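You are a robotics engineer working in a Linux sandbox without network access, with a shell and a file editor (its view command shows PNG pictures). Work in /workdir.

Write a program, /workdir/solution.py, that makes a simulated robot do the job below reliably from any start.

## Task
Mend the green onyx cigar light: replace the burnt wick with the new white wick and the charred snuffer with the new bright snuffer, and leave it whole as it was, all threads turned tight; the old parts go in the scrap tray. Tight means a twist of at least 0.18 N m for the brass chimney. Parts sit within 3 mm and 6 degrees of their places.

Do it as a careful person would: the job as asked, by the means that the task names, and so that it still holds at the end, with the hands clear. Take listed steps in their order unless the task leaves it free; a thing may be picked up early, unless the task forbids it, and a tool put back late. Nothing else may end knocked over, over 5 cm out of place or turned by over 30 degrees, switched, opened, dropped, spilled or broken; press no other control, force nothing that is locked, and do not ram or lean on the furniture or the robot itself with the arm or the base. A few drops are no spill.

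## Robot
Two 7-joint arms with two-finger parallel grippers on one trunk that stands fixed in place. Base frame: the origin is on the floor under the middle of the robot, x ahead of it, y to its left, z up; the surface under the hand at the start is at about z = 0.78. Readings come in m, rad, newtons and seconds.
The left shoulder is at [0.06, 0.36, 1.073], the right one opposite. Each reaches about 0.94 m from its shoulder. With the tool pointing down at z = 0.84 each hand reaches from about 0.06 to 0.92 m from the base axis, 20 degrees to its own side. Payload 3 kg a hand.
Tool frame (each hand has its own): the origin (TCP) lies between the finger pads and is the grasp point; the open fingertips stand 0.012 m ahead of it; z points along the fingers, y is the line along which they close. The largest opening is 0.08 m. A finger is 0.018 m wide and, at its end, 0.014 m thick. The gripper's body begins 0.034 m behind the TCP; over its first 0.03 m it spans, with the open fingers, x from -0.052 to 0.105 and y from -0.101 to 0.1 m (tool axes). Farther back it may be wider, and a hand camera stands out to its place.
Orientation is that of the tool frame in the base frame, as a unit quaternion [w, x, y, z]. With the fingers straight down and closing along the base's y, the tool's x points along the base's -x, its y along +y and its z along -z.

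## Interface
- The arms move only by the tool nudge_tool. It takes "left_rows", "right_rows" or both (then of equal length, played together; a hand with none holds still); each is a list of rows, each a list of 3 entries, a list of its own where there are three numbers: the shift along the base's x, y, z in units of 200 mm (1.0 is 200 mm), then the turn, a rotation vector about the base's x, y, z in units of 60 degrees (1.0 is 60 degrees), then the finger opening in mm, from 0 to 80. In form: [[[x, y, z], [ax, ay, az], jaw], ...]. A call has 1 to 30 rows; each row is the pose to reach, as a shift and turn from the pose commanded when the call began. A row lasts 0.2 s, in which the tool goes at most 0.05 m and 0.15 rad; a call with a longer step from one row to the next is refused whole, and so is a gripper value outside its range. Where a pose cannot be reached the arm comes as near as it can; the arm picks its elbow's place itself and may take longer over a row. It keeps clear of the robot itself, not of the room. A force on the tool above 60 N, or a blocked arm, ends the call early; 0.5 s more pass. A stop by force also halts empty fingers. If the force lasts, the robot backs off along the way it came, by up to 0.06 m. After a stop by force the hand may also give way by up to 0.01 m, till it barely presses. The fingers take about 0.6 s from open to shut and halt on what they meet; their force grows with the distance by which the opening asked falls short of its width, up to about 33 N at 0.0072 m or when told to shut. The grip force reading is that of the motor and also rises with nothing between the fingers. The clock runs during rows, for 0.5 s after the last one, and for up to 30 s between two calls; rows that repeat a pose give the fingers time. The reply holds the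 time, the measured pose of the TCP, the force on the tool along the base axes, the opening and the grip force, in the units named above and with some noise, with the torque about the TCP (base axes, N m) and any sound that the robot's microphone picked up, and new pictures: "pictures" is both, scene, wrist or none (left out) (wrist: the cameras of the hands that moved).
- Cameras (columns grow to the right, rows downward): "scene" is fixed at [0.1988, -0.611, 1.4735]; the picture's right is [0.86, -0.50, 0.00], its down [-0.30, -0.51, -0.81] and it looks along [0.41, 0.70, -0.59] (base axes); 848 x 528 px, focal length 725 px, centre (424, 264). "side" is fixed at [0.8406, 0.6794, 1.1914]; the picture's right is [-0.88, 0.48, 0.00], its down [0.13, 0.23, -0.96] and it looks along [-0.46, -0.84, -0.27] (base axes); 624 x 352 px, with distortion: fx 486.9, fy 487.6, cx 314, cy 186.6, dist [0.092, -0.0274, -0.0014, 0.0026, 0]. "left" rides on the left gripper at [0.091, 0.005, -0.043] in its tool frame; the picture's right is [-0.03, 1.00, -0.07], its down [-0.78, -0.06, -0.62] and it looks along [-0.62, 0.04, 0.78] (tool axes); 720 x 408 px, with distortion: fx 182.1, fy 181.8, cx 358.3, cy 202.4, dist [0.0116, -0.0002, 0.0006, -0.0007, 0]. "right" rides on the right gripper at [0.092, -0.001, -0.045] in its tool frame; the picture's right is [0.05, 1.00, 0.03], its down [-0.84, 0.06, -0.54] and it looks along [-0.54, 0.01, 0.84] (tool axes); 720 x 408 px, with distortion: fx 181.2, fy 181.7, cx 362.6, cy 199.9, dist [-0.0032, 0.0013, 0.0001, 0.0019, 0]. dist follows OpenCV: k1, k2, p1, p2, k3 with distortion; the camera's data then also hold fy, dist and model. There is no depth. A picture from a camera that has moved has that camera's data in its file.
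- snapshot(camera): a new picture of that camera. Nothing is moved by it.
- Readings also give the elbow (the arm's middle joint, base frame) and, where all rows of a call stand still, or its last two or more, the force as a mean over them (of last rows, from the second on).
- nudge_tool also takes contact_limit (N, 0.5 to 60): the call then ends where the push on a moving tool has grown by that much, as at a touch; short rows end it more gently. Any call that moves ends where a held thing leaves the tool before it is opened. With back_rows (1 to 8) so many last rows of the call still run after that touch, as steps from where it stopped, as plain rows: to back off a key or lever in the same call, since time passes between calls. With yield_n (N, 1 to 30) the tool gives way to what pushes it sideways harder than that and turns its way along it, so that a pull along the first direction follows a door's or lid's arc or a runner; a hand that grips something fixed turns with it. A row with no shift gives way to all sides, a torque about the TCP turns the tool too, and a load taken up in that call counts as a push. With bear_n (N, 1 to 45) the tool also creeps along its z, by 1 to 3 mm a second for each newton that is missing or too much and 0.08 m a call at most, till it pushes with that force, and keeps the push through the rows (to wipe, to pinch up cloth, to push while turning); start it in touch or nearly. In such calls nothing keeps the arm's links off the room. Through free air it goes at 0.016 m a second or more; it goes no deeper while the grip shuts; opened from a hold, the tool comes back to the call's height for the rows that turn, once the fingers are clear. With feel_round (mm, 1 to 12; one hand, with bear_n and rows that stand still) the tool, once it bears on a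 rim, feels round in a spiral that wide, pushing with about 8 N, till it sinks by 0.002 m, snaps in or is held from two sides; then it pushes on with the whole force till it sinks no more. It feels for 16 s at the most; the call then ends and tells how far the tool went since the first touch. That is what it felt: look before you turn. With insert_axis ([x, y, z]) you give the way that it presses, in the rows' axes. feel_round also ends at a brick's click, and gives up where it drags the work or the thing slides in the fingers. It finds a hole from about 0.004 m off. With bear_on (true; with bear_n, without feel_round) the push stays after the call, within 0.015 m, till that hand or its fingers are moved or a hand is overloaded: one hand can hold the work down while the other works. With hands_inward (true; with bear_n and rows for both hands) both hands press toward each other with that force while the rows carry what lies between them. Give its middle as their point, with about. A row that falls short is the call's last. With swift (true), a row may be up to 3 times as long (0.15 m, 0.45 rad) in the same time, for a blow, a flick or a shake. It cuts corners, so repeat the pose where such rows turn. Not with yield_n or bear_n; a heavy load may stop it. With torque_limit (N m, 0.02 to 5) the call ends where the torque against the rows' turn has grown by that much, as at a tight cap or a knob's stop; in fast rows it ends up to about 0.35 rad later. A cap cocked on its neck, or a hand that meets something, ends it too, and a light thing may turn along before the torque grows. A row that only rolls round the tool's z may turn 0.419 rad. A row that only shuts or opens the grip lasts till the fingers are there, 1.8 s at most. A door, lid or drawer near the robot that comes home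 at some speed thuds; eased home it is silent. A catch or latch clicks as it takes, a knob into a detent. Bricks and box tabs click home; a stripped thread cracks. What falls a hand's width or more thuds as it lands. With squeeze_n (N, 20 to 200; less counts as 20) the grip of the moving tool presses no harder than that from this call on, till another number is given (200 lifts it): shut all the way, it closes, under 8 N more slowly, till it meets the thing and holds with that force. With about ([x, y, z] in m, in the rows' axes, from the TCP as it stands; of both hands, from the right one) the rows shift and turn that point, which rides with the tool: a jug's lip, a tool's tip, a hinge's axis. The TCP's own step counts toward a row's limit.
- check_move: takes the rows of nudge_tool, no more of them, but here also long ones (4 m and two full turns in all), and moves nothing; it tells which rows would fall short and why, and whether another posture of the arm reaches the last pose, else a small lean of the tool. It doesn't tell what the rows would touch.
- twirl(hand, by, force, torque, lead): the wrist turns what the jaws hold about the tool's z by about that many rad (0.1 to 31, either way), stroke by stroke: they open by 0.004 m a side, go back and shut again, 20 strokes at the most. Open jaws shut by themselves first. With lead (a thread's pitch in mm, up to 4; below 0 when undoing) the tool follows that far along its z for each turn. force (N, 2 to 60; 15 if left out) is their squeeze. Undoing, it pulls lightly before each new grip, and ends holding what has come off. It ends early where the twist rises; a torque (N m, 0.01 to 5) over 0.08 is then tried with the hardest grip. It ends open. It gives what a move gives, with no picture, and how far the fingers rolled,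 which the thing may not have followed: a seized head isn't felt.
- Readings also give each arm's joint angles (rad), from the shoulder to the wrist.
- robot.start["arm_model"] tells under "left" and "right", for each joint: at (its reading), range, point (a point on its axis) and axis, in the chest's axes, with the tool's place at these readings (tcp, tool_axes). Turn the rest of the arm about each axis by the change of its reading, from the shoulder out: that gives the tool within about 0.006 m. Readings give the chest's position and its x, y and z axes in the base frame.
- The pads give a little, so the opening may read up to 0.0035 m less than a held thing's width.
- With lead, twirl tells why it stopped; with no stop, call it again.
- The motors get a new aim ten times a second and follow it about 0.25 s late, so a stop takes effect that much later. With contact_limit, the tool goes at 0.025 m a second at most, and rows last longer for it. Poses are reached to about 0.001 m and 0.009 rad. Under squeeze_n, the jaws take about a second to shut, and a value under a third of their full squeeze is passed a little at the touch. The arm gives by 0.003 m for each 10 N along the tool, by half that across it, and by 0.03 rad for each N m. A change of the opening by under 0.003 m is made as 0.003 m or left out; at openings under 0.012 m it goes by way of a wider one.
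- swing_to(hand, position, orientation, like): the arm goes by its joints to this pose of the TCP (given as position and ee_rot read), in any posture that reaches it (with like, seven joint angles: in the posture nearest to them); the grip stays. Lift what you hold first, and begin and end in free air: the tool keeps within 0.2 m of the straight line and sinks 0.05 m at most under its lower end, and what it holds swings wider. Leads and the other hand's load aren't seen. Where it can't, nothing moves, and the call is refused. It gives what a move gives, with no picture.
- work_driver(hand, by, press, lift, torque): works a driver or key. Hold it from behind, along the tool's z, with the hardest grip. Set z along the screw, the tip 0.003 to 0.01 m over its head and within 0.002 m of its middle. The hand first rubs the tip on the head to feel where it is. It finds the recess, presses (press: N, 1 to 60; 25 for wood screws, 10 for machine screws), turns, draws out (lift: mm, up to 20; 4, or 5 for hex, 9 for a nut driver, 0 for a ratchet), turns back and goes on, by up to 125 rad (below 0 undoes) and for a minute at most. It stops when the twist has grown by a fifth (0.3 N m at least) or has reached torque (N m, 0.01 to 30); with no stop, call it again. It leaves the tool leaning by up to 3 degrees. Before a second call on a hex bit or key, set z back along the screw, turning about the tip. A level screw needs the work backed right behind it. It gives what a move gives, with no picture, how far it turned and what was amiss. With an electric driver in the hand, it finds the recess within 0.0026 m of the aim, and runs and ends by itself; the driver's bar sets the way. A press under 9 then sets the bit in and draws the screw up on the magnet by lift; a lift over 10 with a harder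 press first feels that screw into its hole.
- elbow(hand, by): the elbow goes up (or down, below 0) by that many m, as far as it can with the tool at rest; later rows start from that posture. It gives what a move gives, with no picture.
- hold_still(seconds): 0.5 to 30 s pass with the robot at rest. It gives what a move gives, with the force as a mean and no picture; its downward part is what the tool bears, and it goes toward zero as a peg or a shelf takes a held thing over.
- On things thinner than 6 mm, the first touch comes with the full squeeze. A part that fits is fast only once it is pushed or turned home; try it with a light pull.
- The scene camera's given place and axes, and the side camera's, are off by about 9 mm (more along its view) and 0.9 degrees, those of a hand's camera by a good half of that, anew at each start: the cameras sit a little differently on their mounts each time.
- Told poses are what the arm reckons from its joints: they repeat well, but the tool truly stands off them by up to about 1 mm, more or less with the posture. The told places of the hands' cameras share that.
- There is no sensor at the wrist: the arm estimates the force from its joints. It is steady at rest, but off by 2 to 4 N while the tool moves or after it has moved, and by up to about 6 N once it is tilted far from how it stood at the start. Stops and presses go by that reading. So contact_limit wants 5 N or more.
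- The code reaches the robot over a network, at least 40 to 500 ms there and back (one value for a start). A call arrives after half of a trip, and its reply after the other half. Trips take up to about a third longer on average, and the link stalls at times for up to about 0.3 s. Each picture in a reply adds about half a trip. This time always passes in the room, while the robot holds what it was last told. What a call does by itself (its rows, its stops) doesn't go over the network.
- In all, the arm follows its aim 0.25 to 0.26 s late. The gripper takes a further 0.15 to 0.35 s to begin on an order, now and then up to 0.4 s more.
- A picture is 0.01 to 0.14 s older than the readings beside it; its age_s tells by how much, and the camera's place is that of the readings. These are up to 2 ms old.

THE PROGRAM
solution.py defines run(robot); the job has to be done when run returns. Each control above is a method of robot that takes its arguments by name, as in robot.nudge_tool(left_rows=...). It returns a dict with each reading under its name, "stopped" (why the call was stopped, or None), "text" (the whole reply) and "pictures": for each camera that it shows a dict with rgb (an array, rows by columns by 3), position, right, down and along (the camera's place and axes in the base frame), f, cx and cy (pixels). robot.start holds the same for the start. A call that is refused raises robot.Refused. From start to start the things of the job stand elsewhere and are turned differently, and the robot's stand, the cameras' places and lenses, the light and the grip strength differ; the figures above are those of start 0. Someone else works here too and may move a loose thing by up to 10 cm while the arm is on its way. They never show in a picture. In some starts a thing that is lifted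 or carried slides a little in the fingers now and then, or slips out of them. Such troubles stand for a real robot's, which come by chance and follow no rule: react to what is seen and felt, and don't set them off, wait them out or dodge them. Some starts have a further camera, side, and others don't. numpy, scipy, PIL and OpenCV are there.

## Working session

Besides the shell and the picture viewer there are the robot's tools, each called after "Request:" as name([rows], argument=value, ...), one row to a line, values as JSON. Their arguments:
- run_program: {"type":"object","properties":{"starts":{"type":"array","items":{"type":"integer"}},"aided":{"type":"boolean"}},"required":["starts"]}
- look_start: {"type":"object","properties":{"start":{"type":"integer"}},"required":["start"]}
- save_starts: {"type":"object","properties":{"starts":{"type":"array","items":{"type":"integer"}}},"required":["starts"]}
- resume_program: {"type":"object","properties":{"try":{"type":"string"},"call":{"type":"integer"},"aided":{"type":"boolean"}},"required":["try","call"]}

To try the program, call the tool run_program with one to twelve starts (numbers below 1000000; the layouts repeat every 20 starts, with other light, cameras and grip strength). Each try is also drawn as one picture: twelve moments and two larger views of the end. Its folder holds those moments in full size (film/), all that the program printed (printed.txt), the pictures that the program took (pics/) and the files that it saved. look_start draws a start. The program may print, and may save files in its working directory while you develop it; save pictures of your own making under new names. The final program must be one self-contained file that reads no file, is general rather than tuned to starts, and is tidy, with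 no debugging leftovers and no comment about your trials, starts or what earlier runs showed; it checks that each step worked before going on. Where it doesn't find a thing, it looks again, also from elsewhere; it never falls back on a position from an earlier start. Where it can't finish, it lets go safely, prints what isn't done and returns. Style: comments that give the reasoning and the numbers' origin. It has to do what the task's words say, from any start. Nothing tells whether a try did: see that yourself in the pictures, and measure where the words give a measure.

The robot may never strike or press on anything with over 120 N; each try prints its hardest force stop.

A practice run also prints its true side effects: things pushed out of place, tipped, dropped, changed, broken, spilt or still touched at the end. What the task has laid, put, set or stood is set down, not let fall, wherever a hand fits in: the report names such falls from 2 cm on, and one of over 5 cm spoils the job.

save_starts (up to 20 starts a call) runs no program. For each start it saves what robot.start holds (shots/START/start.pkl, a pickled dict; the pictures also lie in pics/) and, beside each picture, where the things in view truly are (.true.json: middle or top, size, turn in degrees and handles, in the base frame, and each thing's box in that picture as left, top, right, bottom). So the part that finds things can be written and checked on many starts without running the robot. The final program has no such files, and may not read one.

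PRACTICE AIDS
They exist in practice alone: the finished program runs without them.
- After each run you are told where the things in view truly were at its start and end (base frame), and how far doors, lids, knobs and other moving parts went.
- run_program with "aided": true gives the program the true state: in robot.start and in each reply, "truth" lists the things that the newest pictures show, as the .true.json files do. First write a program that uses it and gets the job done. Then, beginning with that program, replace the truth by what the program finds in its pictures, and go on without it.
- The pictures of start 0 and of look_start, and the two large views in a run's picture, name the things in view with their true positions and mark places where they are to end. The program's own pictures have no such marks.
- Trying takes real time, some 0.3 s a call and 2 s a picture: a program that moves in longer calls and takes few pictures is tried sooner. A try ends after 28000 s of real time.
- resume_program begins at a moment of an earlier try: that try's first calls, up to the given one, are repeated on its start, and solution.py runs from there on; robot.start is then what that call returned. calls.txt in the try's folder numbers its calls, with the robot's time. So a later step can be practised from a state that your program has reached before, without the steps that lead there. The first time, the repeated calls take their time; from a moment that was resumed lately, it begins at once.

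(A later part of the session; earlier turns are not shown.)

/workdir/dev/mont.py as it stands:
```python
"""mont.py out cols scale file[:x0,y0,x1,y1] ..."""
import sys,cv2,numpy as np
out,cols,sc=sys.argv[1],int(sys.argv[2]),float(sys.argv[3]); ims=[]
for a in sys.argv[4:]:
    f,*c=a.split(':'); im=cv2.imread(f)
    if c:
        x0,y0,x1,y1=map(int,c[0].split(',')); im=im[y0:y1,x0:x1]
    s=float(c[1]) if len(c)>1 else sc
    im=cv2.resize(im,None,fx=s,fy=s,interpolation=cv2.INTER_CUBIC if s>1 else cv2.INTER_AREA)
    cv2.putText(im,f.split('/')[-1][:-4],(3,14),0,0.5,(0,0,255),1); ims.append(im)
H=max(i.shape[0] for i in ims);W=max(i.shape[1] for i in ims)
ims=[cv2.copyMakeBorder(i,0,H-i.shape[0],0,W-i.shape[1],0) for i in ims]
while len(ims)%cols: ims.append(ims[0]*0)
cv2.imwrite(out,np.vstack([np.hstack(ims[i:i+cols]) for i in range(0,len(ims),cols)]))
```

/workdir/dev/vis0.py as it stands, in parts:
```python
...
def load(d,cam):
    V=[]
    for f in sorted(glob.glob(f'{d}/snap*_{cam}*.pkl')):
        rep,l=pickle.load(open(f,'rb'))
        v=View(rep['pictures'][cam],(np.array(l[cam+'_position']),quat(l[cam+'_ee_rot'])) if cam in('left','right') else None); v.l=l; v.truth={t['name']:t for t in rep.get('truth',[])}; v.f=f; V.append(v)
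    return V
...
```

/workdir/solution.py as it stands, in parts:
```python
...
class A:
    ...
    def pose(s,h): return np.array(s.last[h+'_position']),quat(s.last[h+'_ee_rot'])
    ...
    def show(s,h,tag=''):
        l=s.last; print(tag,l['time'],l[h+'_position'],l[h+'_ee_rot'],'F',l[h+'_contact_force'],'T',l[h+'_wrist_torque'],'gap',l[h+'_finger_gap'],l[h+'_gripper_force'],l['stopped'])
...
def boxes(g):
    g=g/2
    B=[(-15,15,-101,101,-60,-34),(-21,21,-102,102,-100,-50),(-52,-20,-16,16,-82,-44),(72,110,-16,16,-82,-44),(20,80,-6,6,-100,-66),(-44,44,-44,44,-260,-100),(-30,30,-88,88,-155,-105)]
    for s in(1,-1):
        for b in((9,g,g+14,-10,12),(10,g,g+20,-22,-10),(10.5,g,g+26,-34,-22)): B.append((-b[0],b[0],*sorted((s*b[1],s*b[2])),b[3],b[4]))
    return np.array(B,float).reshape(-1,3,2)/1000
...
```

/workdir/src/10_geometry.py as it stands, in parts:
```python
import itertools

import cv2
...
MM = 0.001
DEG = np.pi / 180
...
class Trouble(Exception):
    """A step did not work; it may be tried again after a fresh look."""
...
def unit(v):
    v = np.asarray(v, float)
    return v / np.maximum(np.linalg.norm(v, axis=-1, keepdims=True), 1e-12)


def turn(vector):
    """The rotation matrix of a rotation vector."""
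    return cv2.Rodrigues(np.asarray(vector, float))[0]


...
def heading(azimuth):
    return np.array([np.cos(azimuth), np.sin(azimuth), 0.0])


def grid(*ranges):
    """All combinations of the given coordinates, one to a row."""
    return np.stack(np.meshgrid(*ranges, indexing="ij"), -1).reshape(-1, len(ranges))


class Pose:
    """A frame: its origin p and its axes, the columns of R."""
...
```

View /workdir/start0/pics/000_scene.png

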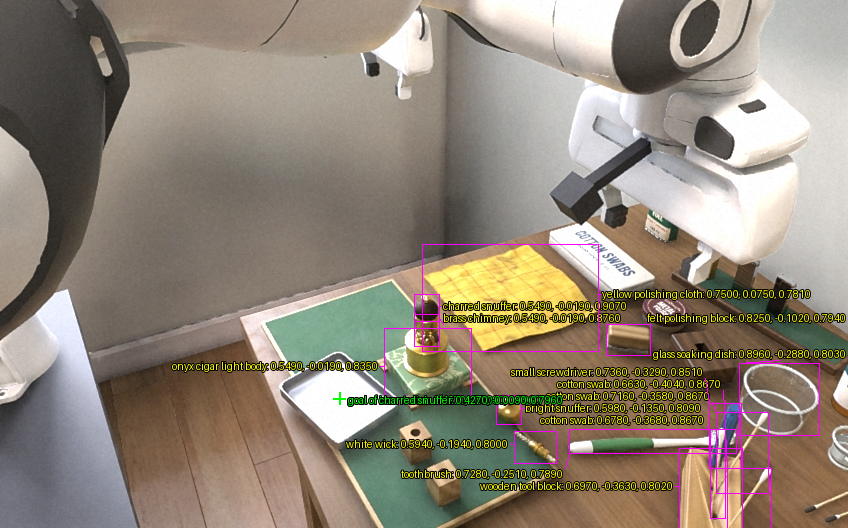

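View /workdir/v/all.jpg

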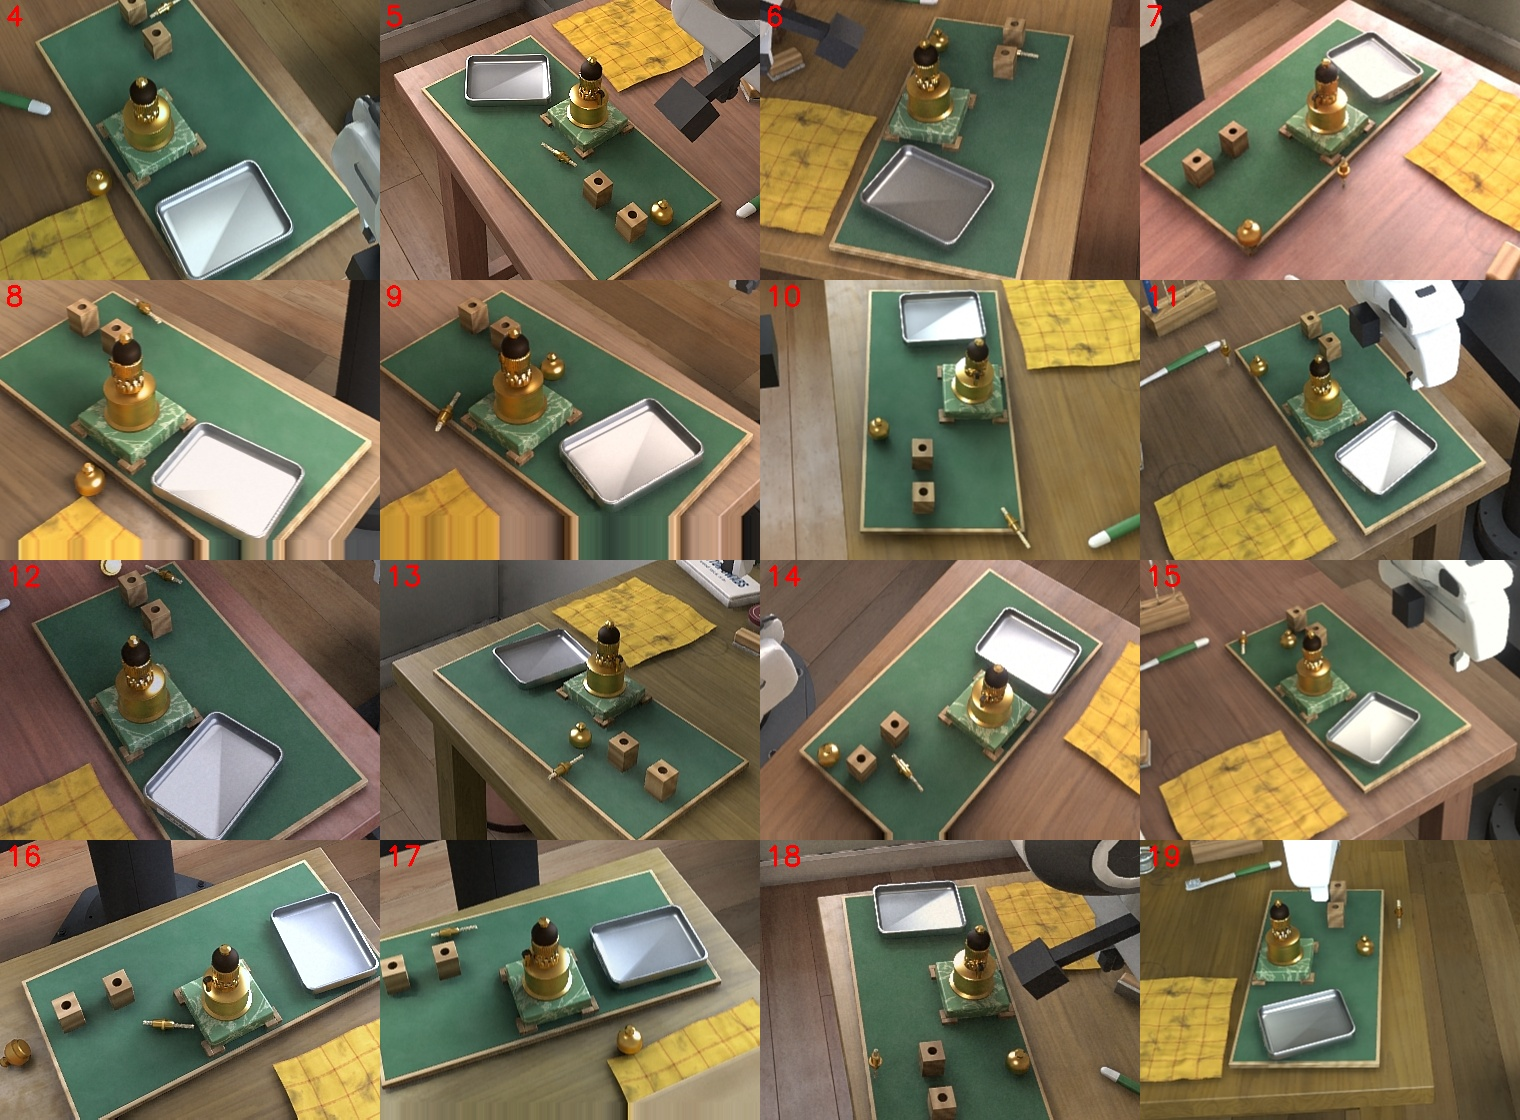

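```bash
cd /workdir && python3 - <<'E'
import json,glob,numpy as np
for s in range(20):
    T={}
    for f in glob.glob(f'shots/{s}/pics/*.true.json'):
        for t in json.load(open(f))['things']: T[t['name']]=t
    L=np.array(T['onyx cigar light body']['centre']); L[2]=T['onyx cigar light body']['foot_top_z'][0]
    def r(n):
        t=T.get(n)
        if not t: return '-'
        c=np.array(t.get('centre',t.get('top')))-L
        return '%4d %4d %3d y%4d t%3d'%(*np.round(c*1000),t['yaw'],t.get('tilt',0))
    print(s,L,T['onyx cigar light body']['size'][0],'W',r('white wick'),'| S',r('bright snuffer'),'| T',r('scrap'))
E
ls runs/003_start12 runs/004_start11; python3 dev/mont.py v/a.jpg 2 1 $(ls runs/003_start12/pics/*right.png | head -8)
```

```text
0 [ 0.549 -0.019  0.792] 0.084 W   45 -175   8 y  13 t 90 | S   49 -116  17 y -81 t  0 | T -122   10   4 y-168 t  0
1 [0.626 0.079 0.71 ] 0.075 W -123 -121   7 y-135 t 90 | S -103  -84  15 y 129 t  0 | T  -12  130   3 y 179 t  0
2 [ 0.621 -0.13   0.752] 0.082 W   81   26  17 y -94 t  0 | S  -55 -142  17 y  86 t  0 | T  -23  131   3 y 121 t  0
3 [ 0.648 -0.051  0.737] 0.076 W  -66 -261  -3 y-100 t 90 | S  -14 -109  16 y  -2 t  0 | T  -37  121   4 y-172 t  0
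4 [0.666 0.049 0.797] 0.086 W  -95 -178   8 y 105 t 90 | S   77   29   6 y-172 t  0 | T  -38  135   4 y  93 t  0
5 [ 0.665 -0.041  0.732] 0.078 W  -65  -29   7 y  17 t 90 | S  -14 -169  16 y 111 t  0 | T  -51  121   4 y  60 t  0
6 [ 0.524 -0.072  0.753] 0.081 W  -99 -127   8 y  78 t 90 | S   11 -135  17 y -39 t  0 | T  -17  127   4 y  66 t  0
7 [ 0.5   -0.056  0.704] 0.072 W   67  -46  15 y -72 t  0 | S   44 -166  14 y-119 t  0 | T  -26  118   3 y  79 t  0
8 [0.634 0.039 0.709] 0.077 W -133 -122   7 y -11 t 90 | S   73   20   5 y-169 t  0 | T   -8  120   4 y  10 t  0
9 [ 0.627 -0.086  0.713] 0.074 W   43  -60   6 y 116 t 90 | S  -67  -21  16 y 111 t  0 | T  -33  115   4 y  75 t  0
10 [ 0.66  -0.15   0.701] 0.072 W   12 -181   6 y-160 t 90 | S -122  -37  15 y  83 t  0 | T  -16  124   3 y  86 t  0
11 [ 0.531 -0.028  0.812] 0.087 W   93 -192  19 y 123 t  0 | S   55 -140  18 y -20 t  0 | T  -49  123   4 y 105 t  0
12 [ 0.664 -0.053  0.802] 0.084 W -147 -169   8 y-162 t 90 | S -106 -244   0 y 109 t117 | T   -7  119   4 y 104 t  0
13 [ 0.604 -0.189  0.714] 0.073 W -127  -59   6 y -91 t 90 | S  -83  -39  15 y -17 t  0 | T   -8  102   3 y  77 t  0
14 [0.663 0.121 0.743] 0.076 W  -17 -126   7 y -97 t 90 | S  -98 -177  16 y-124 t  0 | T  -20  104   4 y -81 t  0
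15 [ 0.565 -0.079  0.794] 0.082 W   47 -177   8 y -25 t 90 | S  -20 -134  17 y-126 t  0 | T  -34  125   4 y -68 t  0
16 [ 0.607 -0.084  0.757] 0.082 W   -9  -71   7 y -34 t 90 | S  -61 -242   0 y  34 t117 | T  -21  147   4 y -98 t  0
17 [ 0.528 -0.102  0.738] 0.075 W -123  -68   7 y -10 t 90 | S   91   52   6 y  70 t  4 | T   -5  127   4 y  -7 t  0
18 [ 0.518 -0.077  0.72 ] 0.083 W -157  -94  29 y 126 t  0 | S   16 -123  17 y -20 t  0 | T  -25  158   4 y  81 t  0
19 [0.615 0.067 0.821] 0.083 W -177 -117  17 y-105 t  0 | S -125  -36  17 y  27 t  0 | T  -54  137   3 y 112 t  0
runs/003_start12:
calls.txt
film
film.png
pics
printed.txt
snap01_right.pkl
snap02_right.pkl
snap03_right.pkl
snap04_right.pkl
snap05_right.pkl
snap06_right.pkl
snap07_right.pkl
snap08_right.pkl
snap09_right.pkl
snap10_right.pkl
snap11_right.pkl
snap12_right.pkl
solution.py

runs/004_start11:
calls.txt
film
film.png
pics
printed.txt
snap01_right.pkl
snap02_right.pkl
snap03_right.pkl
snap04_right.pkl
snap05_right.pkl
snap06_right.pkl
snap07_right.pkl
snap08_right.pkl
snap09_right.pkl
snap10_right.pkl
snap11_left.pkl
snap12_left.pkl
snap13_left.pkl
solution.py
```

View /workdir/v/a.jpg

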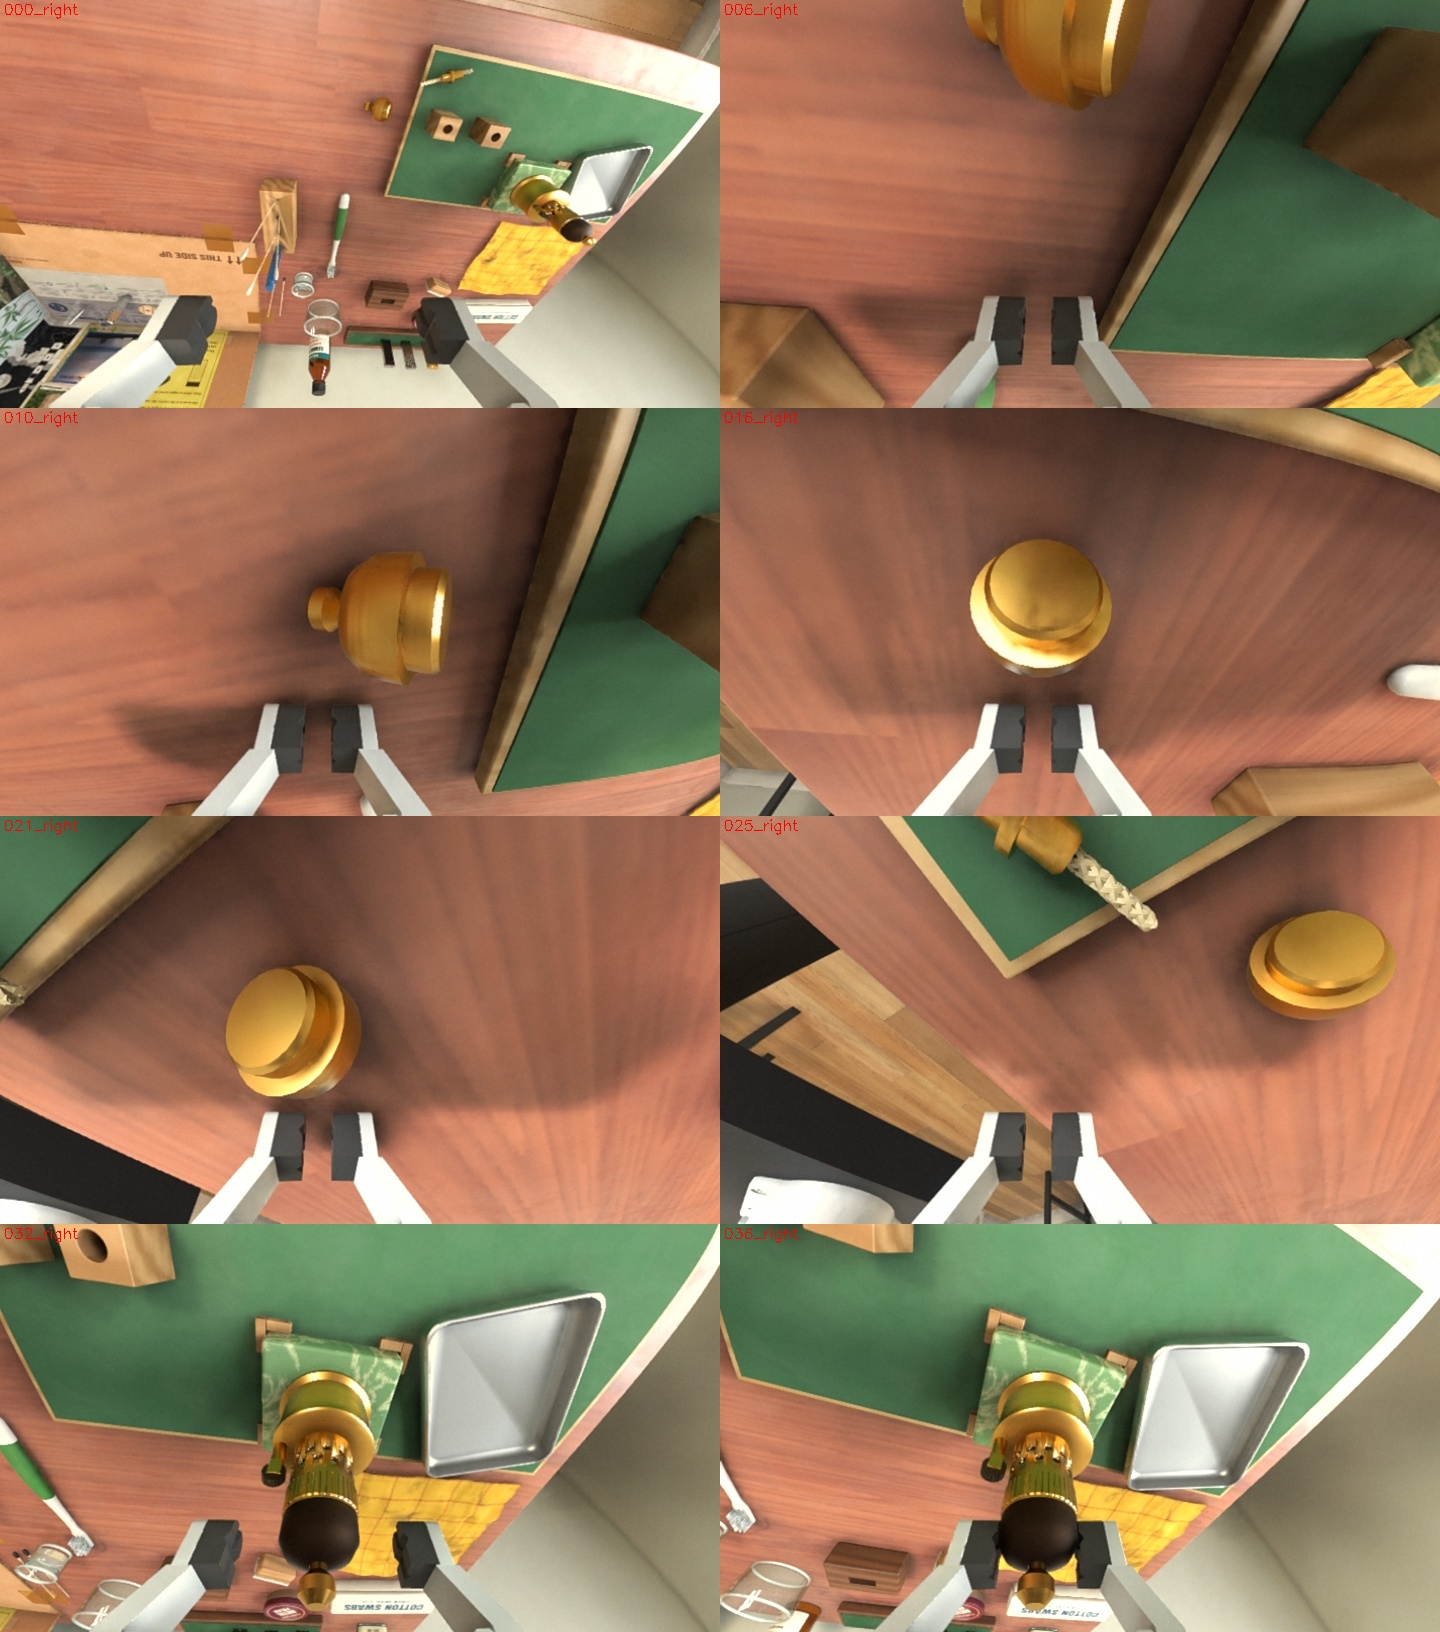

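```bash
cd /workdir && cat > src/30_shapes.py <<'E'


# ------------------------------------------------------------------ shapes
# A shape gives its edges as an eye sees them (points and directions), tells
# which points it hides from an eye, and has a cloud of points on its surface.

def spaced(a, b, step):
    """Points about a step apart on the line from a to b, ends left out."""
    count = max(1, round(np.linalg.norm(np.subtract(b, a)) / step))
    return a + (np.arange(count)[:, None] + 0.5) / count * np.subtract(b, a)


def span_in_boxes(boxes, points, eye):
    """Where the line from each point (0) to the eye (1) enters and leaves each box."""
    ways = (eye - points)[:, None, :, None]
    cuts = (boxes - points[:, None, :, None]) / np.where(abs(ways) < 1e-9, 1e-9, ways)
    return np.maximum(cuts.min(3).max(2), 0), np.minimum(cuts.max(3).min(2), 1)


class Boxes:
    """Upright boxes (x0, x1, y0, y1, z0, z1, in mm); with a step, their edges count."""

    def __init__(self, *boxes, step=None, spacing=6):
        self.boxes = np.array(boxes, float).reshape(-1, 3, 2)
        self.spacing = spacing
        self.corners = np.array([grid(*box) for box in self.boxes])
        lines = [(point, unit(b - a)) for corners in self.corners if step
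                 for a, b in itertools.combinations(np.unique(corners, axis=0), 2)
                 if np.count_nonzero(a != b) == 1 for point in spaced(a, b, step)]
        self.lines = np.array(lines).reshape(-1, 2, 3)

    def edges(self, eye):
        return self.lines[:, 0], self.lines[:, 1]

    def hides(self, points, eye):
        enter, leave = span_in_boxes(self.boxes, points, eye)
        return ((leave - enter).max(1) * np.linalg.norm(eye - points, axis=1)) > 0.5

    def distances(self, points):
        """From each box to the nearest of the points; below 0 where one is inside."""
        out = np.abs(points[:, None] - self.boxes.mean(2)) - np.ptp(self.boxes, axis=2) / 2
        return (np.linalg.norm(np.maximum(out, 0), axis=2)
                + np.minimum(out.max(2), 0)).min(0, initial=1000)

    @cached_property
    def cloud(self):
        skins = []
        for box in self.boxes:
            points = grid(*[np.linspace(a, b, int(np.ceil((b - a) / self.spacing)) + 1)
                            for a, b in box])
            skins.append(points[(points[:, :, None] == box).any((1, 2))])
        return np.vstack(skins)


class Lathe:
    """A body turned about z: (radius, height) corners in mm, bottom up and round."""

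    CELL = 0.1      # mm: grain of the table that tells inside from outside

    def __init__(self, *outline, step=2.0):
        self.outline = np.array(outline, float)
        self.radius, self.top = self.outline.max(0)
        self.bounds = np.array([[[-self.radius, self.radius]] * 2
                                + [[self.outline[:, 1].min(), self.top]]])
        inside = np.zeros((int(self.top / self.CELL) + 2, int(1.5 * self.radius / self.CELL)), "u1")
        cv2.fillPoly(inside, [np.round(self.outline / self.CELL).astype(np.int32)], 1)
        self.inside = cv2.erode(inside, np.ones((5, 5))) > 0    # its own skin hides nothing

        sides = [(a, b) for a, b in zip(self.outline, np.roll(self.outline, -1, 0))
                 if a[0] + b[0] > 0]
        self.flanks = np.array([(*point, *unit(b - a)) for a, b in sides
                                if b[1] - a[1] > step / 2 for point in spaced(a, b, step)])
        # Only where the outline bends by over 40 degrees does a ring show.
        rings = [b for (a, b), (c, d) in zip(sides, sides[1:] + sides[:1])
                 if b[0] > 0 and unit(b - a) @ unit(d - c) < np.cos(40 * DEG)]
        self.rings = self._circles(rings, 1.5 * step)
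        self.cloud = self._circles([point for a, b in sides for point in (a, *spaced(a, b, 5)[1:])], 5)

    @staticmethod
    def _circles(corners, step):
        return np.array([r * heading(angle) + z * Z for r, z in corners for angle in np.linspace(
            0, 2 * np.pi, int(2 * np.pi * r / step) + 1, endpoint=False)])

    def edges(self, eye):
        r, z, dr, dz = self.flanks.T
        # The line of sight grazes a flank where it is square to the normal (dz, -dr).
        cosine = (r + dr / dz * (eye[2] - z)) / max(np.hypot(*eye[:2]), 1e-6)
        points, ways = [self.rings], [unit(np.cross(Z, self.rings))]
        grazed = abs(cosine) < 1
        for side in (1, -1):
            angle = np.arctan2(eye[1], eye[0]) + side * np.arccos(np.clip(cosine, -1, 1))
            points.append(np.c_[r * np.cos(angle), r * np.sin(angle), z][grazed])
            ways.append(np.c_[dr * np.cos(angle), dr * np.sin(angle), dz][grazed])
        return np.vstack(points), np.vstack(ways)

    def hides(self, points, eye):
        enter, leave = span_in_boxes(self.bounds, points, eye)
        hidden = (leave > enter)[:, 0]
        along = (enter + (leave - enter) * np.linspace(0.1, 0.98, 16) ** 1.5)[hidden]
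        probes = points[hidden, None] + along[..., None] * (eye - points[hidden, None])
        cells = np.array([probes[..., 2], np.hypot(probes[..., 0], probes[..., 1])]) / self.CELL
        hidden[hidden] = self.inside[tuple(cells.astype(int))].any(1)
        return hidden


class Thing:
    """Shapes that stand somewhere (pose; None while unknown) at some scale (m a mm)."""

    def __init__(self, name, *shapes, pose=None, scale=MM):
        self.name, self.shapes, self.pose, self.scale = name, shapes, pose, scale

    def at(self, pose, scale=None):
        """A copy of the thing in another place."""
        other = copy.copy(self)
        other.pose, other.scale = pose, scale or self.scale
        return other

    def outer(self, points):
        return self.pose.outer(self.scale * np.asarray(points))

    def inner(self, points):
        return self.pose.inner(points) / self.scale

    def cloud(self):
        return self.outer(np.vstack([shape.cloud for shape in self.shapes]))

    def hides(self, points, eye):
        points, eye = self.inner(points), self.inner(eye)
        return np.any([shape.hides(points, eye) for shape in self.shapes], 0)

    def edges(self, eye, screens=()):
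        """The edges that neither the thing itself nor a screen hides from the eye."""
        points, ways = map(np.vstack, zip(*[shape.edges(self.inner(eye)) for shape in self.shapes]))
        points, ways = self.outer(points), ways @ self.pose.R.T
        for screen in (self, *screens):
            seen = ~screen.hides(points, eye)
            points, ways = points[seen], ways[seen]
        return points, ways


@lru_cache(maxsize=None)
def gripper_boxes(gap):
    """The gripper in its tool frame with the fingers gap mm apart.

    The first six boxes are the fingers, which thicken toward their roots. The
    ends are as specified; the rest is measured in pictures of the hand.
    """
    fingers = [(-half, half, *sorted((side * gap / 2, side * (gap / 2 + thick))), z0, z1)
               for half, thick, z0, z1 in ((9, 14, -10, 12), (10, 20, -22, -10), (10.5, 26, -34, -22))
               for side in (1, -1)]
    return Boxes(*fingers,
                 (-15, 15, -101, 101, -60, -34), (-21, 21, -102, 102, -100, -50),    # body
                 (-52, -20, -16, 16, -82, -44),                                      # plug box
                 (72, 108, -16, 16, -82, -44), (20, 80, -6, 6, -100, -66),           # camera
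                 (-44, 44, -44, 44, -230, -100), (-30, 30, -88, 44, -155, -105),     # wrist
                 spacing=8)


def gripper(pose, gap):
    return Thing("gripper", gripper_boxes(round(gap / MM)), pose=pose)
E
cat > src/40_cameras.py <<'E'


# ----------------------------------------------------------------- cameras

class View:
    """One picture with its camera. A hand's view also knows the gripper in it."""

    def __init__(self, picture, mount=None, screens=()):
        self.rgb = np.ascontiguousarray(picture["rgb"], np.uint8)
        u, _, vt = np.linalg.svd(np.array([picture[key] for key in ("right", "down", "along")]).T)
        self.told = Pose(picture["position"], u @ vt)
        self.pose = self.told * (mount or Pose())
        self.focal = np.array([picture["f"], picture.get("fy", picture["f"])], float)
        self.centre = np.array([picture["cx"], picture["cy"]], float)
        self.distortion = np.array(picture.get("dist", np.zeros(5)), float)
        self.screens = list(screens)

    def project(self, points):
        """Pixels of points; far outside the picture where the lens model ends."""
        local = self.pose.inner(points)
        depth = np.maximum(local[..., 2], 1e-4)
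        x, y = local[..., 0] / depth, local[..., 1] / depth
        k1, k2, p1, p2, k3 = self.distortion
        r2 = x * x + y * y
        gain = 1 + r2 * (k1 + r2 * (k2 + r2 * k3))
        pixels = np.stack([x * gain + 2 * p1 * x * y + p2 * (r2 + 2 * x * x),
                           y * gain + 2 * p2 * x * y + p1 * (r2 + 2 * y * y)], -1)
        # Beyond 58 degrees off the axis the polynomial may fold back.
        return np.where(r2[..., None] < 2.6, pixels * self.focal + self.centre, -1000)

    def shows(self, pixels):
        return ((pixels > 2) & (pixels < np.array(self.rgb.shape[1::-1]) - 3)).all(-1)

    @staticmethod
    def read(image, pixels):
        """An image's values at a table of pixels; 0 outside."""
        return cv2.remap(image, pixels.astype(np.float32), None, cv2.INTER_LINEAR)

    @cached_property
    def gradients(self):
        """The colour gradient's products xx, yy and xy at each pixel.

        The root of the brightness makes edges in shadow count as well.
        """
        image = cv2.GaussianBlur(np.sqrt(self.rgb.astype(np.float32) + 10), None, 0.6)
        gx, gy = (cv2.Scharr(image, -1, *order) / 32 for order in ((1, 0), (0, 1)))
        return np.dstack([(gx * gx).sum(2), (gy * gy).sum(2), (gx * gy).sum(2)])

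    @cached_property
    def grain(self):
        """The gradient that noise and plain textures reach; an edge has more."""
        return max(2.5 * float(np.sqrt(np.median(self.gradients[::3, ::3, :2].sum(2)))), 0.2)

    @cached_property
    def bearings(self):
        """Cosine and sine of twice the edge's angle, fading out where there is no edge.

        Compared with an expected edge this gives 1 on a match and 0 on average
        in clutter, however strong.
        """
        xx, yy, xy = cv2.split(cv2.GaussianBlur(self.gradients, None, 0.6))
        return np.dstack([xx - yy, 2 * xy]) / (xx + yy + self.grain ** 2)[..., None]

    @cached_property
    def green(self):
        """Felt: hues from 90 to 185 degrees leave room for any colour cast."""
        hsv = cv2.cvtColor(cv2.blur(self.rgb, (3, 3)), cv2.COLOR_RGB2HSV)
        return cv2.inRange(hsv, (45, 50, 20), (92, 255, 255)) // 255


def level_grid(centre, half, step):
    """A square table of points on the level plane through centre."""
    offsets = np.arange(-half, half, step)
    return centre + grid(offsets, offsets, [0.0]).reshape(len(offsets), -1, 3)


def find_mount(views, centre):
    """How a hand's camera truly sits against its told place, from its own pictures.

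    Two lines of sight to one spot must meet. The spots are matched in pictures
    redrawn as from above, where wood grain looks alike from all sides.
    """
    sift = cv2.SIFT_create(2500, contrastThreshold=0.012, enable_precise_upscale=True)
    plane = level_grid(centre, 0.33, MM)
    spots = []
    for view in views:
        pixels = view.project(plane)
        above = view.read(cv2.cvtColor(view.rgb, cv2.COLOR_RGB2GRAY), pixels)
        keys, marks = sift.detectAndCompute(
            above, cv2.erode(view.shows(pixels).astype("u1"), np.ones((15, 15))))
        if len(keys) > 10:
            points = plane[0, 0] + MM * np.array([(key.pt[1], key.pt[0], 0) for key in keys])
            spots.append((view.told, unit(view.pose.inner(points)), marks))
    pairs = [(a.p, a.R, rays_a[best.queryIdx], b.p, b.R, rays_b[best.trainIdx])
             for (a, rays_a, marks_a), (b, rays_b, marks_b) in itertools.combinations(spots, 2)
             for best, second in cv2.BFMatcher().knnMatch(marks_a, marks_b, k=2)
             if best.distance < 0.75 * second.distance]
    if len(pairs) < 60:
        raise Trouble("the hand's pictures have too little in common")
    pa, Ra, ray_a, pb, Rb, ray_b = map(np.array, zip(*pairs))

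    def misses(x):
        """The angle by which each pair of lines misses."""
        a = np.einsum("nij,nj->ni", Ra, ray_a @ turn(x[3:]).T)
        b = np.einsum("nij,nj->ni", Rb, ray_b @ turn(x[3:]).T)
        base = pb - pa + (Rb - Ra) @ x[:3]
        return (np.cross(a, b) * base).sum(1) / np.sqrt(
            (np.cross(a, base) ** 2 + np.cross(b, base) ** 2).sum(1) + 1e-12)

    x = np.zeros(6)
    for gate, noise in ((0.08, 0.01), (0.02, 0.003), (0.008, 0.0015)):     # false matches drop out
        good = abs(misses(x)) < gate
        x = least_squares(lambda x: misses(x)[good], x, loss="cauchy", f_scale=noise).x
    log("mount", len(pairs), good.sum(), x[:3] / MM, x[3:] / DEG, np.median(abs(misses(x)[good])) * 1000)  # DEV
    return Pose(x[:3], turn(x[3:]))


def find_felt(views):
    """Roughly, the middle, heading and length of the board's green felt.

    Its height is the one at which the views agree best on where the green is.
    """
    def votes(z, step):
        plane = level_grid(np.array([0.6, 0, z]), 0.55, step)     # all that the arms reach
        pixels = [view.project(plane) for view in views]
        return (plane, sum(view.read(view.green, p).astype(int) for view, p in zip(views, pixels)),
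                sum(view.shows(p) for view, p in zip(views, pixels)))

    def felt(green, shown):
        _, labels, stats, _ = cv2.connectedComponentsWithStats(cv2.morphologyEx(
            ((green >= 2) & (2 * green >= shown)).astype("u1"), cv2.MORPH_OPEN, np.ones((3, 3))))
        return labels == 1 + np.argmax(np.append(stats[1:, cv2.CC_STAT_AREA], 0))

    def agreement(z):
        _, green, shown = votes(z, 0.008)
        near = cv2.dilate(felt(green, shown).astype("u1"), np.ones((21, 21))) > 0
        return (green * (green - 1))[near].sum() / ((green * (shown - 1))[near].sum() + 500)

    plane, green, shown = votes(max(np.arange(0.6, 0.95, 0.006), key=agreement), 0.003)
    points = plane[felt(green, shown)]
    if len(points) * 0.003 ** 2 < 0.02:     # m2: a quarter of the felt
        raise Trouble("the green board is not in sight")
    corners = cv2.boxPoints(cv2.minAreaRect(points[:, :2].astype(np.float32)))
    long_side = max(corners[1] - corners[0], corners[2] - corners[1], key=np.linalg.norm)
    yaw = np.arctan2(long_side[1], long_side[0]) % np.pi - np.pi / 2
    return Pose((*corners.mean(0), points[0, 2]), turn(yaw * Z)), float(np.linalg.norm(long_side))
E
python3 - <<'E'
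import re
s=open('/workdir/src/10_geometry.py').read()
s=s.replace("import itertools\n","import copy\nimport itertools\nfrom functools import cached_property, lru_cache\n",1)
open('/workdir/src/10_geometry.py','w').write(s)
E
cat > dev/build.py <<'E'
"""build.py [final] [extra.py]: src/*.py -> solution.py (dev build keeps '# DEV' lines and records replies)"""
import sys,glob
final='final' in sys.argv
s=''.join(open(f).read() for f in sorted(glob.glob('/workdir/src/*.py')))
if final: s=''.join(l for l in s.splitlines(True) if not l.rstrip().endswith('# DEV'))
else:
    for f in sys.argv[1:]: s+='\n\n'+open(f).read()
    s+='\n\n'+open('/workdir/dev/wrap.py').read()
    open('/workdir/dev/sol.py','w').write(s)
open('/workdir/solution.py','w').write(s); print(len(s.splitlines()),'lines')
E
cat > dev/wrap.py <<'E'
import pickle, traceback, time as _time
np.set_printoptions(precision=2, suppress=True, linewidth=200)
_LOG=[]; _CALLS=[]; ECHO=True
def log(*a):
    s=f'[{len(_CALLS)}] '+' '.join(f'{x:.2f}' if isinstance(x,(float,np.floating)) else str(x) for x in a); _LOG.append(s)
    if ECHO: print(s)
class _Rec:
    def __init__(s,r): s.r=r; s.start=r.start; s.Refused=r.Refused; s.first=s.slim(r.start)
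    def slim(s,rep):
        rep=dict(rep); rep['pictures']={k:{**p,'rgb':cv2.imencode('.png',np.asarray(p['rgb']))[1]} for k,p in (rep.get('pictures') or {}).items()}; return rep
    def __getattr__(s,n):
        def f(**kw):
            try: rep=getattr(s.r,n)(**kw)
            except s.Refused as e: log('REFUSED',n,e); raise
            _CALLS.append((n,kw,s.slim(rep)))
            if rep.get('stopped') or rep.get('heard'): log('  ->',n,str(rep.get('stopped'))[:110],rep.get('heard') or '')
            return rep
        return f
_run=globals().get('run')
def run(robot):
    global ECHO
    ECHO=False; r=_Rec(robot); t=_time.process_time()
    try: _run(r)
    except Exception: print(traceback.format_exc()[-900:])
    finally:
        log('cpu',_time.process_time()-t)
        open('log.txt','w').write('\n'.join(_LOG)+'\n'); pickle.dump((r.first,_CALLS),open('calls.pkl','wb'))
E
cat > dev/t_felt.py <<'E'
import sys,pickle,json,glob,time; sys.path.insert(0,'/workdir/dev')
from sol import *
for s in range(20):
    st=pickle.load(open(f'shots/{s}/start.pkl','rb')); T={}
    for f in glob.glob(f'shots/{s}/pics/*.true.json'):
        for t in json.load(open(f))['things']: T[t['name']]=t
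    b=T['green job board']; t=time.time()
    V=[View(p) for k,p in st['pictures'].items() if k!='side']
    try: P,l=find_felt(V)
    except Trouble as e: print(s,e); continue
    print(s,(P.p-[*b['centre'][:2],T['onyx cigar light body']['foot_top_z'][0]])*1000,round(P.yaw/DEG),b['yaw'],round(l/max(b['size']),2),round(time.time()-t,1),np.array(st['right_position'])-P.p)
E
python3 dev/build.py && python3 dev/t_felt.py
```

```text
548 linesTraceback (most recent call last):
  File "/workdir/dev/t_felt.py", line 7, in <module>
    b=T['green job board']; t=time.time()
      ~^^^^^^^^^^^^^^^^^^^
KeyError: 'green job board'
```

```bash
cd /workdir && grep -l "job board" shots/*/pics/*.json | wc -l; grep -oh '{"name": "[a-z ]*board[^}]*}' shots/*/pics/*.true.json | cut -c1-170 | sort -u | head -5; sed -i "s/b=T\['green job board'\]/o=T['onyx cigar light body']; sc=o['size'][0]\/.08; b=dict(centre=np.array(o['centre'])-.048*sc*heading((o['yaw']+90)*DEG),yaw=o['yaw']+90,size=[.403*sc])/" dev/t_felt.py && python3 dev/t_felt.py
```

```text
76
{"name": "green job board", "centre": [0.458, -0.058, 0.714], "size": [0.359, 0.183, 0.041], "yaw": -88.0, "tilt": 0, "foot_top_z": [0.693, 0.734], "box": [-9, -27, 322, 
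{"name": "green job board", "centre": [0.458, -0.058, 0.714], "size": [0.359, 0.183, 0.041], "yaw": -88.0, "tilt": 0, "foot_top_z": [0.693, 0.734], "box": [223, 197, 411,
{"name": "green job board", "centre": [0.458, -0.058, 0.714], "size": [0.359, 0.183, 0.041], "yaw": -88.0, "tilt": 0, "foot_top_z": [0.693, 0.734], "box": [228, 260, 530,
{"name": "green job board", "centre": [0.458, -0.058, 0.714], "size": [0.359, 0.183, 0.041], "yaw": -88.0, "tilt": 0, "foot_top_z": [0.693, 0.734], "box": [431, -64, 767,
{"name": "green job board", "centre": [0.469, -0.071, 0.732], "size": [0.415, 0.211, 0.047], "yaw": -97.0, "tilt": 0, "foot_top_z": [0.708, 0.755], "box": [-14, -19, 345,
0 the green board is not in sight
1 [-5.07 -5.83  4.  ] -3 -3.0 0.94 0.2 [ 0.08 -0.25  0.35]
2 [ 4.33  1.98 -8.  ] -8 -7.0 0.94 0.2 [-0.13 -0.21  0.31]
3 [ 0.55 -2.32  7.  ] -4 -4.0 0.96 0.2 [-0.12 -0.25  0.35]
4 [-2.11  2.3   1.  ] 10 10.0 0.96 0.2 [ 0.01 -0.2   0.34]
5 [ 0.25 -6.56  0.  ] 5 5.0 0.94 0.2 [-0.04 -0.3   0.35]
6 [-7.1   2.42  3.  ] -6 -7.0 0.94 0.2 [-0.   -0.22  0.29]
7 [10.17 -0.49 -2.  ] 0 2.0 0.93 0.2 [ 0.04 -0.3   0.25]
8 [-9.45 -0.03 11.  ] 1 1.0 0.96 0.2 [ 0.02 -0.24  0.3 ]
9 [1.39 0.23 7.  ] 0 -1.0 0.97 0.2 [-0.09 -0.22  0.31]
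10 [ -4.37 -13.67   1.  ] -9 -8.0 0.94 0.2 [-0.21 -0.19  0.33]
11 [ 7.07 -5.96  4.  ] 4 4.0 0.96 0.2 [ 0.06 -0.2   0.29]
12 [ 0.17 -3.66 14.  ] -6 -7.0 0.96 0.2 [-0.05 -0.31  0.27]
13 [-0.66 -5.27  0.  ] -2 -3.0 0.96 0.2 [-0.11 -0.18  0.35]
14 [  3.2  -10.49  -5.  ] 3 3.0 0.95 0.2 [-0.02 -0.31  0.28]
15 [  6.27 -23.63 -20.  ] 6 5.0 0.96 0.2 [ 0.08 -0.23  0.31]
16 [-2.3  2.  -7. ] 0 0.0 0.96 0.2 [ 0.   -0.28  0.31]
17 [-3.51 -0.93  6.  ] 2 -5.0 0.98 0.2 [-0.   -0.16  0.25]
18 [ 10.62 -26.12  24.  ] -2 -7.0 0.88 0.2 [ 0.03 -0.27  0.34]
19 [-4.75  1.31  7.  ] 3 3.0 0.97 0.2 [ 0.06 -0.24  0.26]
```

```bash
cd /workdir && cat > /tmp/t.py <<'E'
import sys,pickle; sys.path.insert(0,'/workdir/dev')
from sol import *
rows=[]
for s in (0,17,18):
    st=pickle.load(open(f'shots/{s}/start.pkl','rb')); r=[]
    for k in('scene','left','right'):
        v=View(st['pictures'][k]); im=v.rgb[...,::-1].copy(); e=cv2.morphologyEx(v.green,cv2.MORPH_GRADIENT,np.ones((3,3)))>0; im[e]=(255,0,255); r.append(cv2.resize(im,(500,290),interpolation=cv2.INTER_AREA))
    rows.append(np.hstack(r))
cv2.imwrite('v/a.jpg',np.vstack(rows))
E
python3 /tmp/t.py
```

```text
(no output)
```

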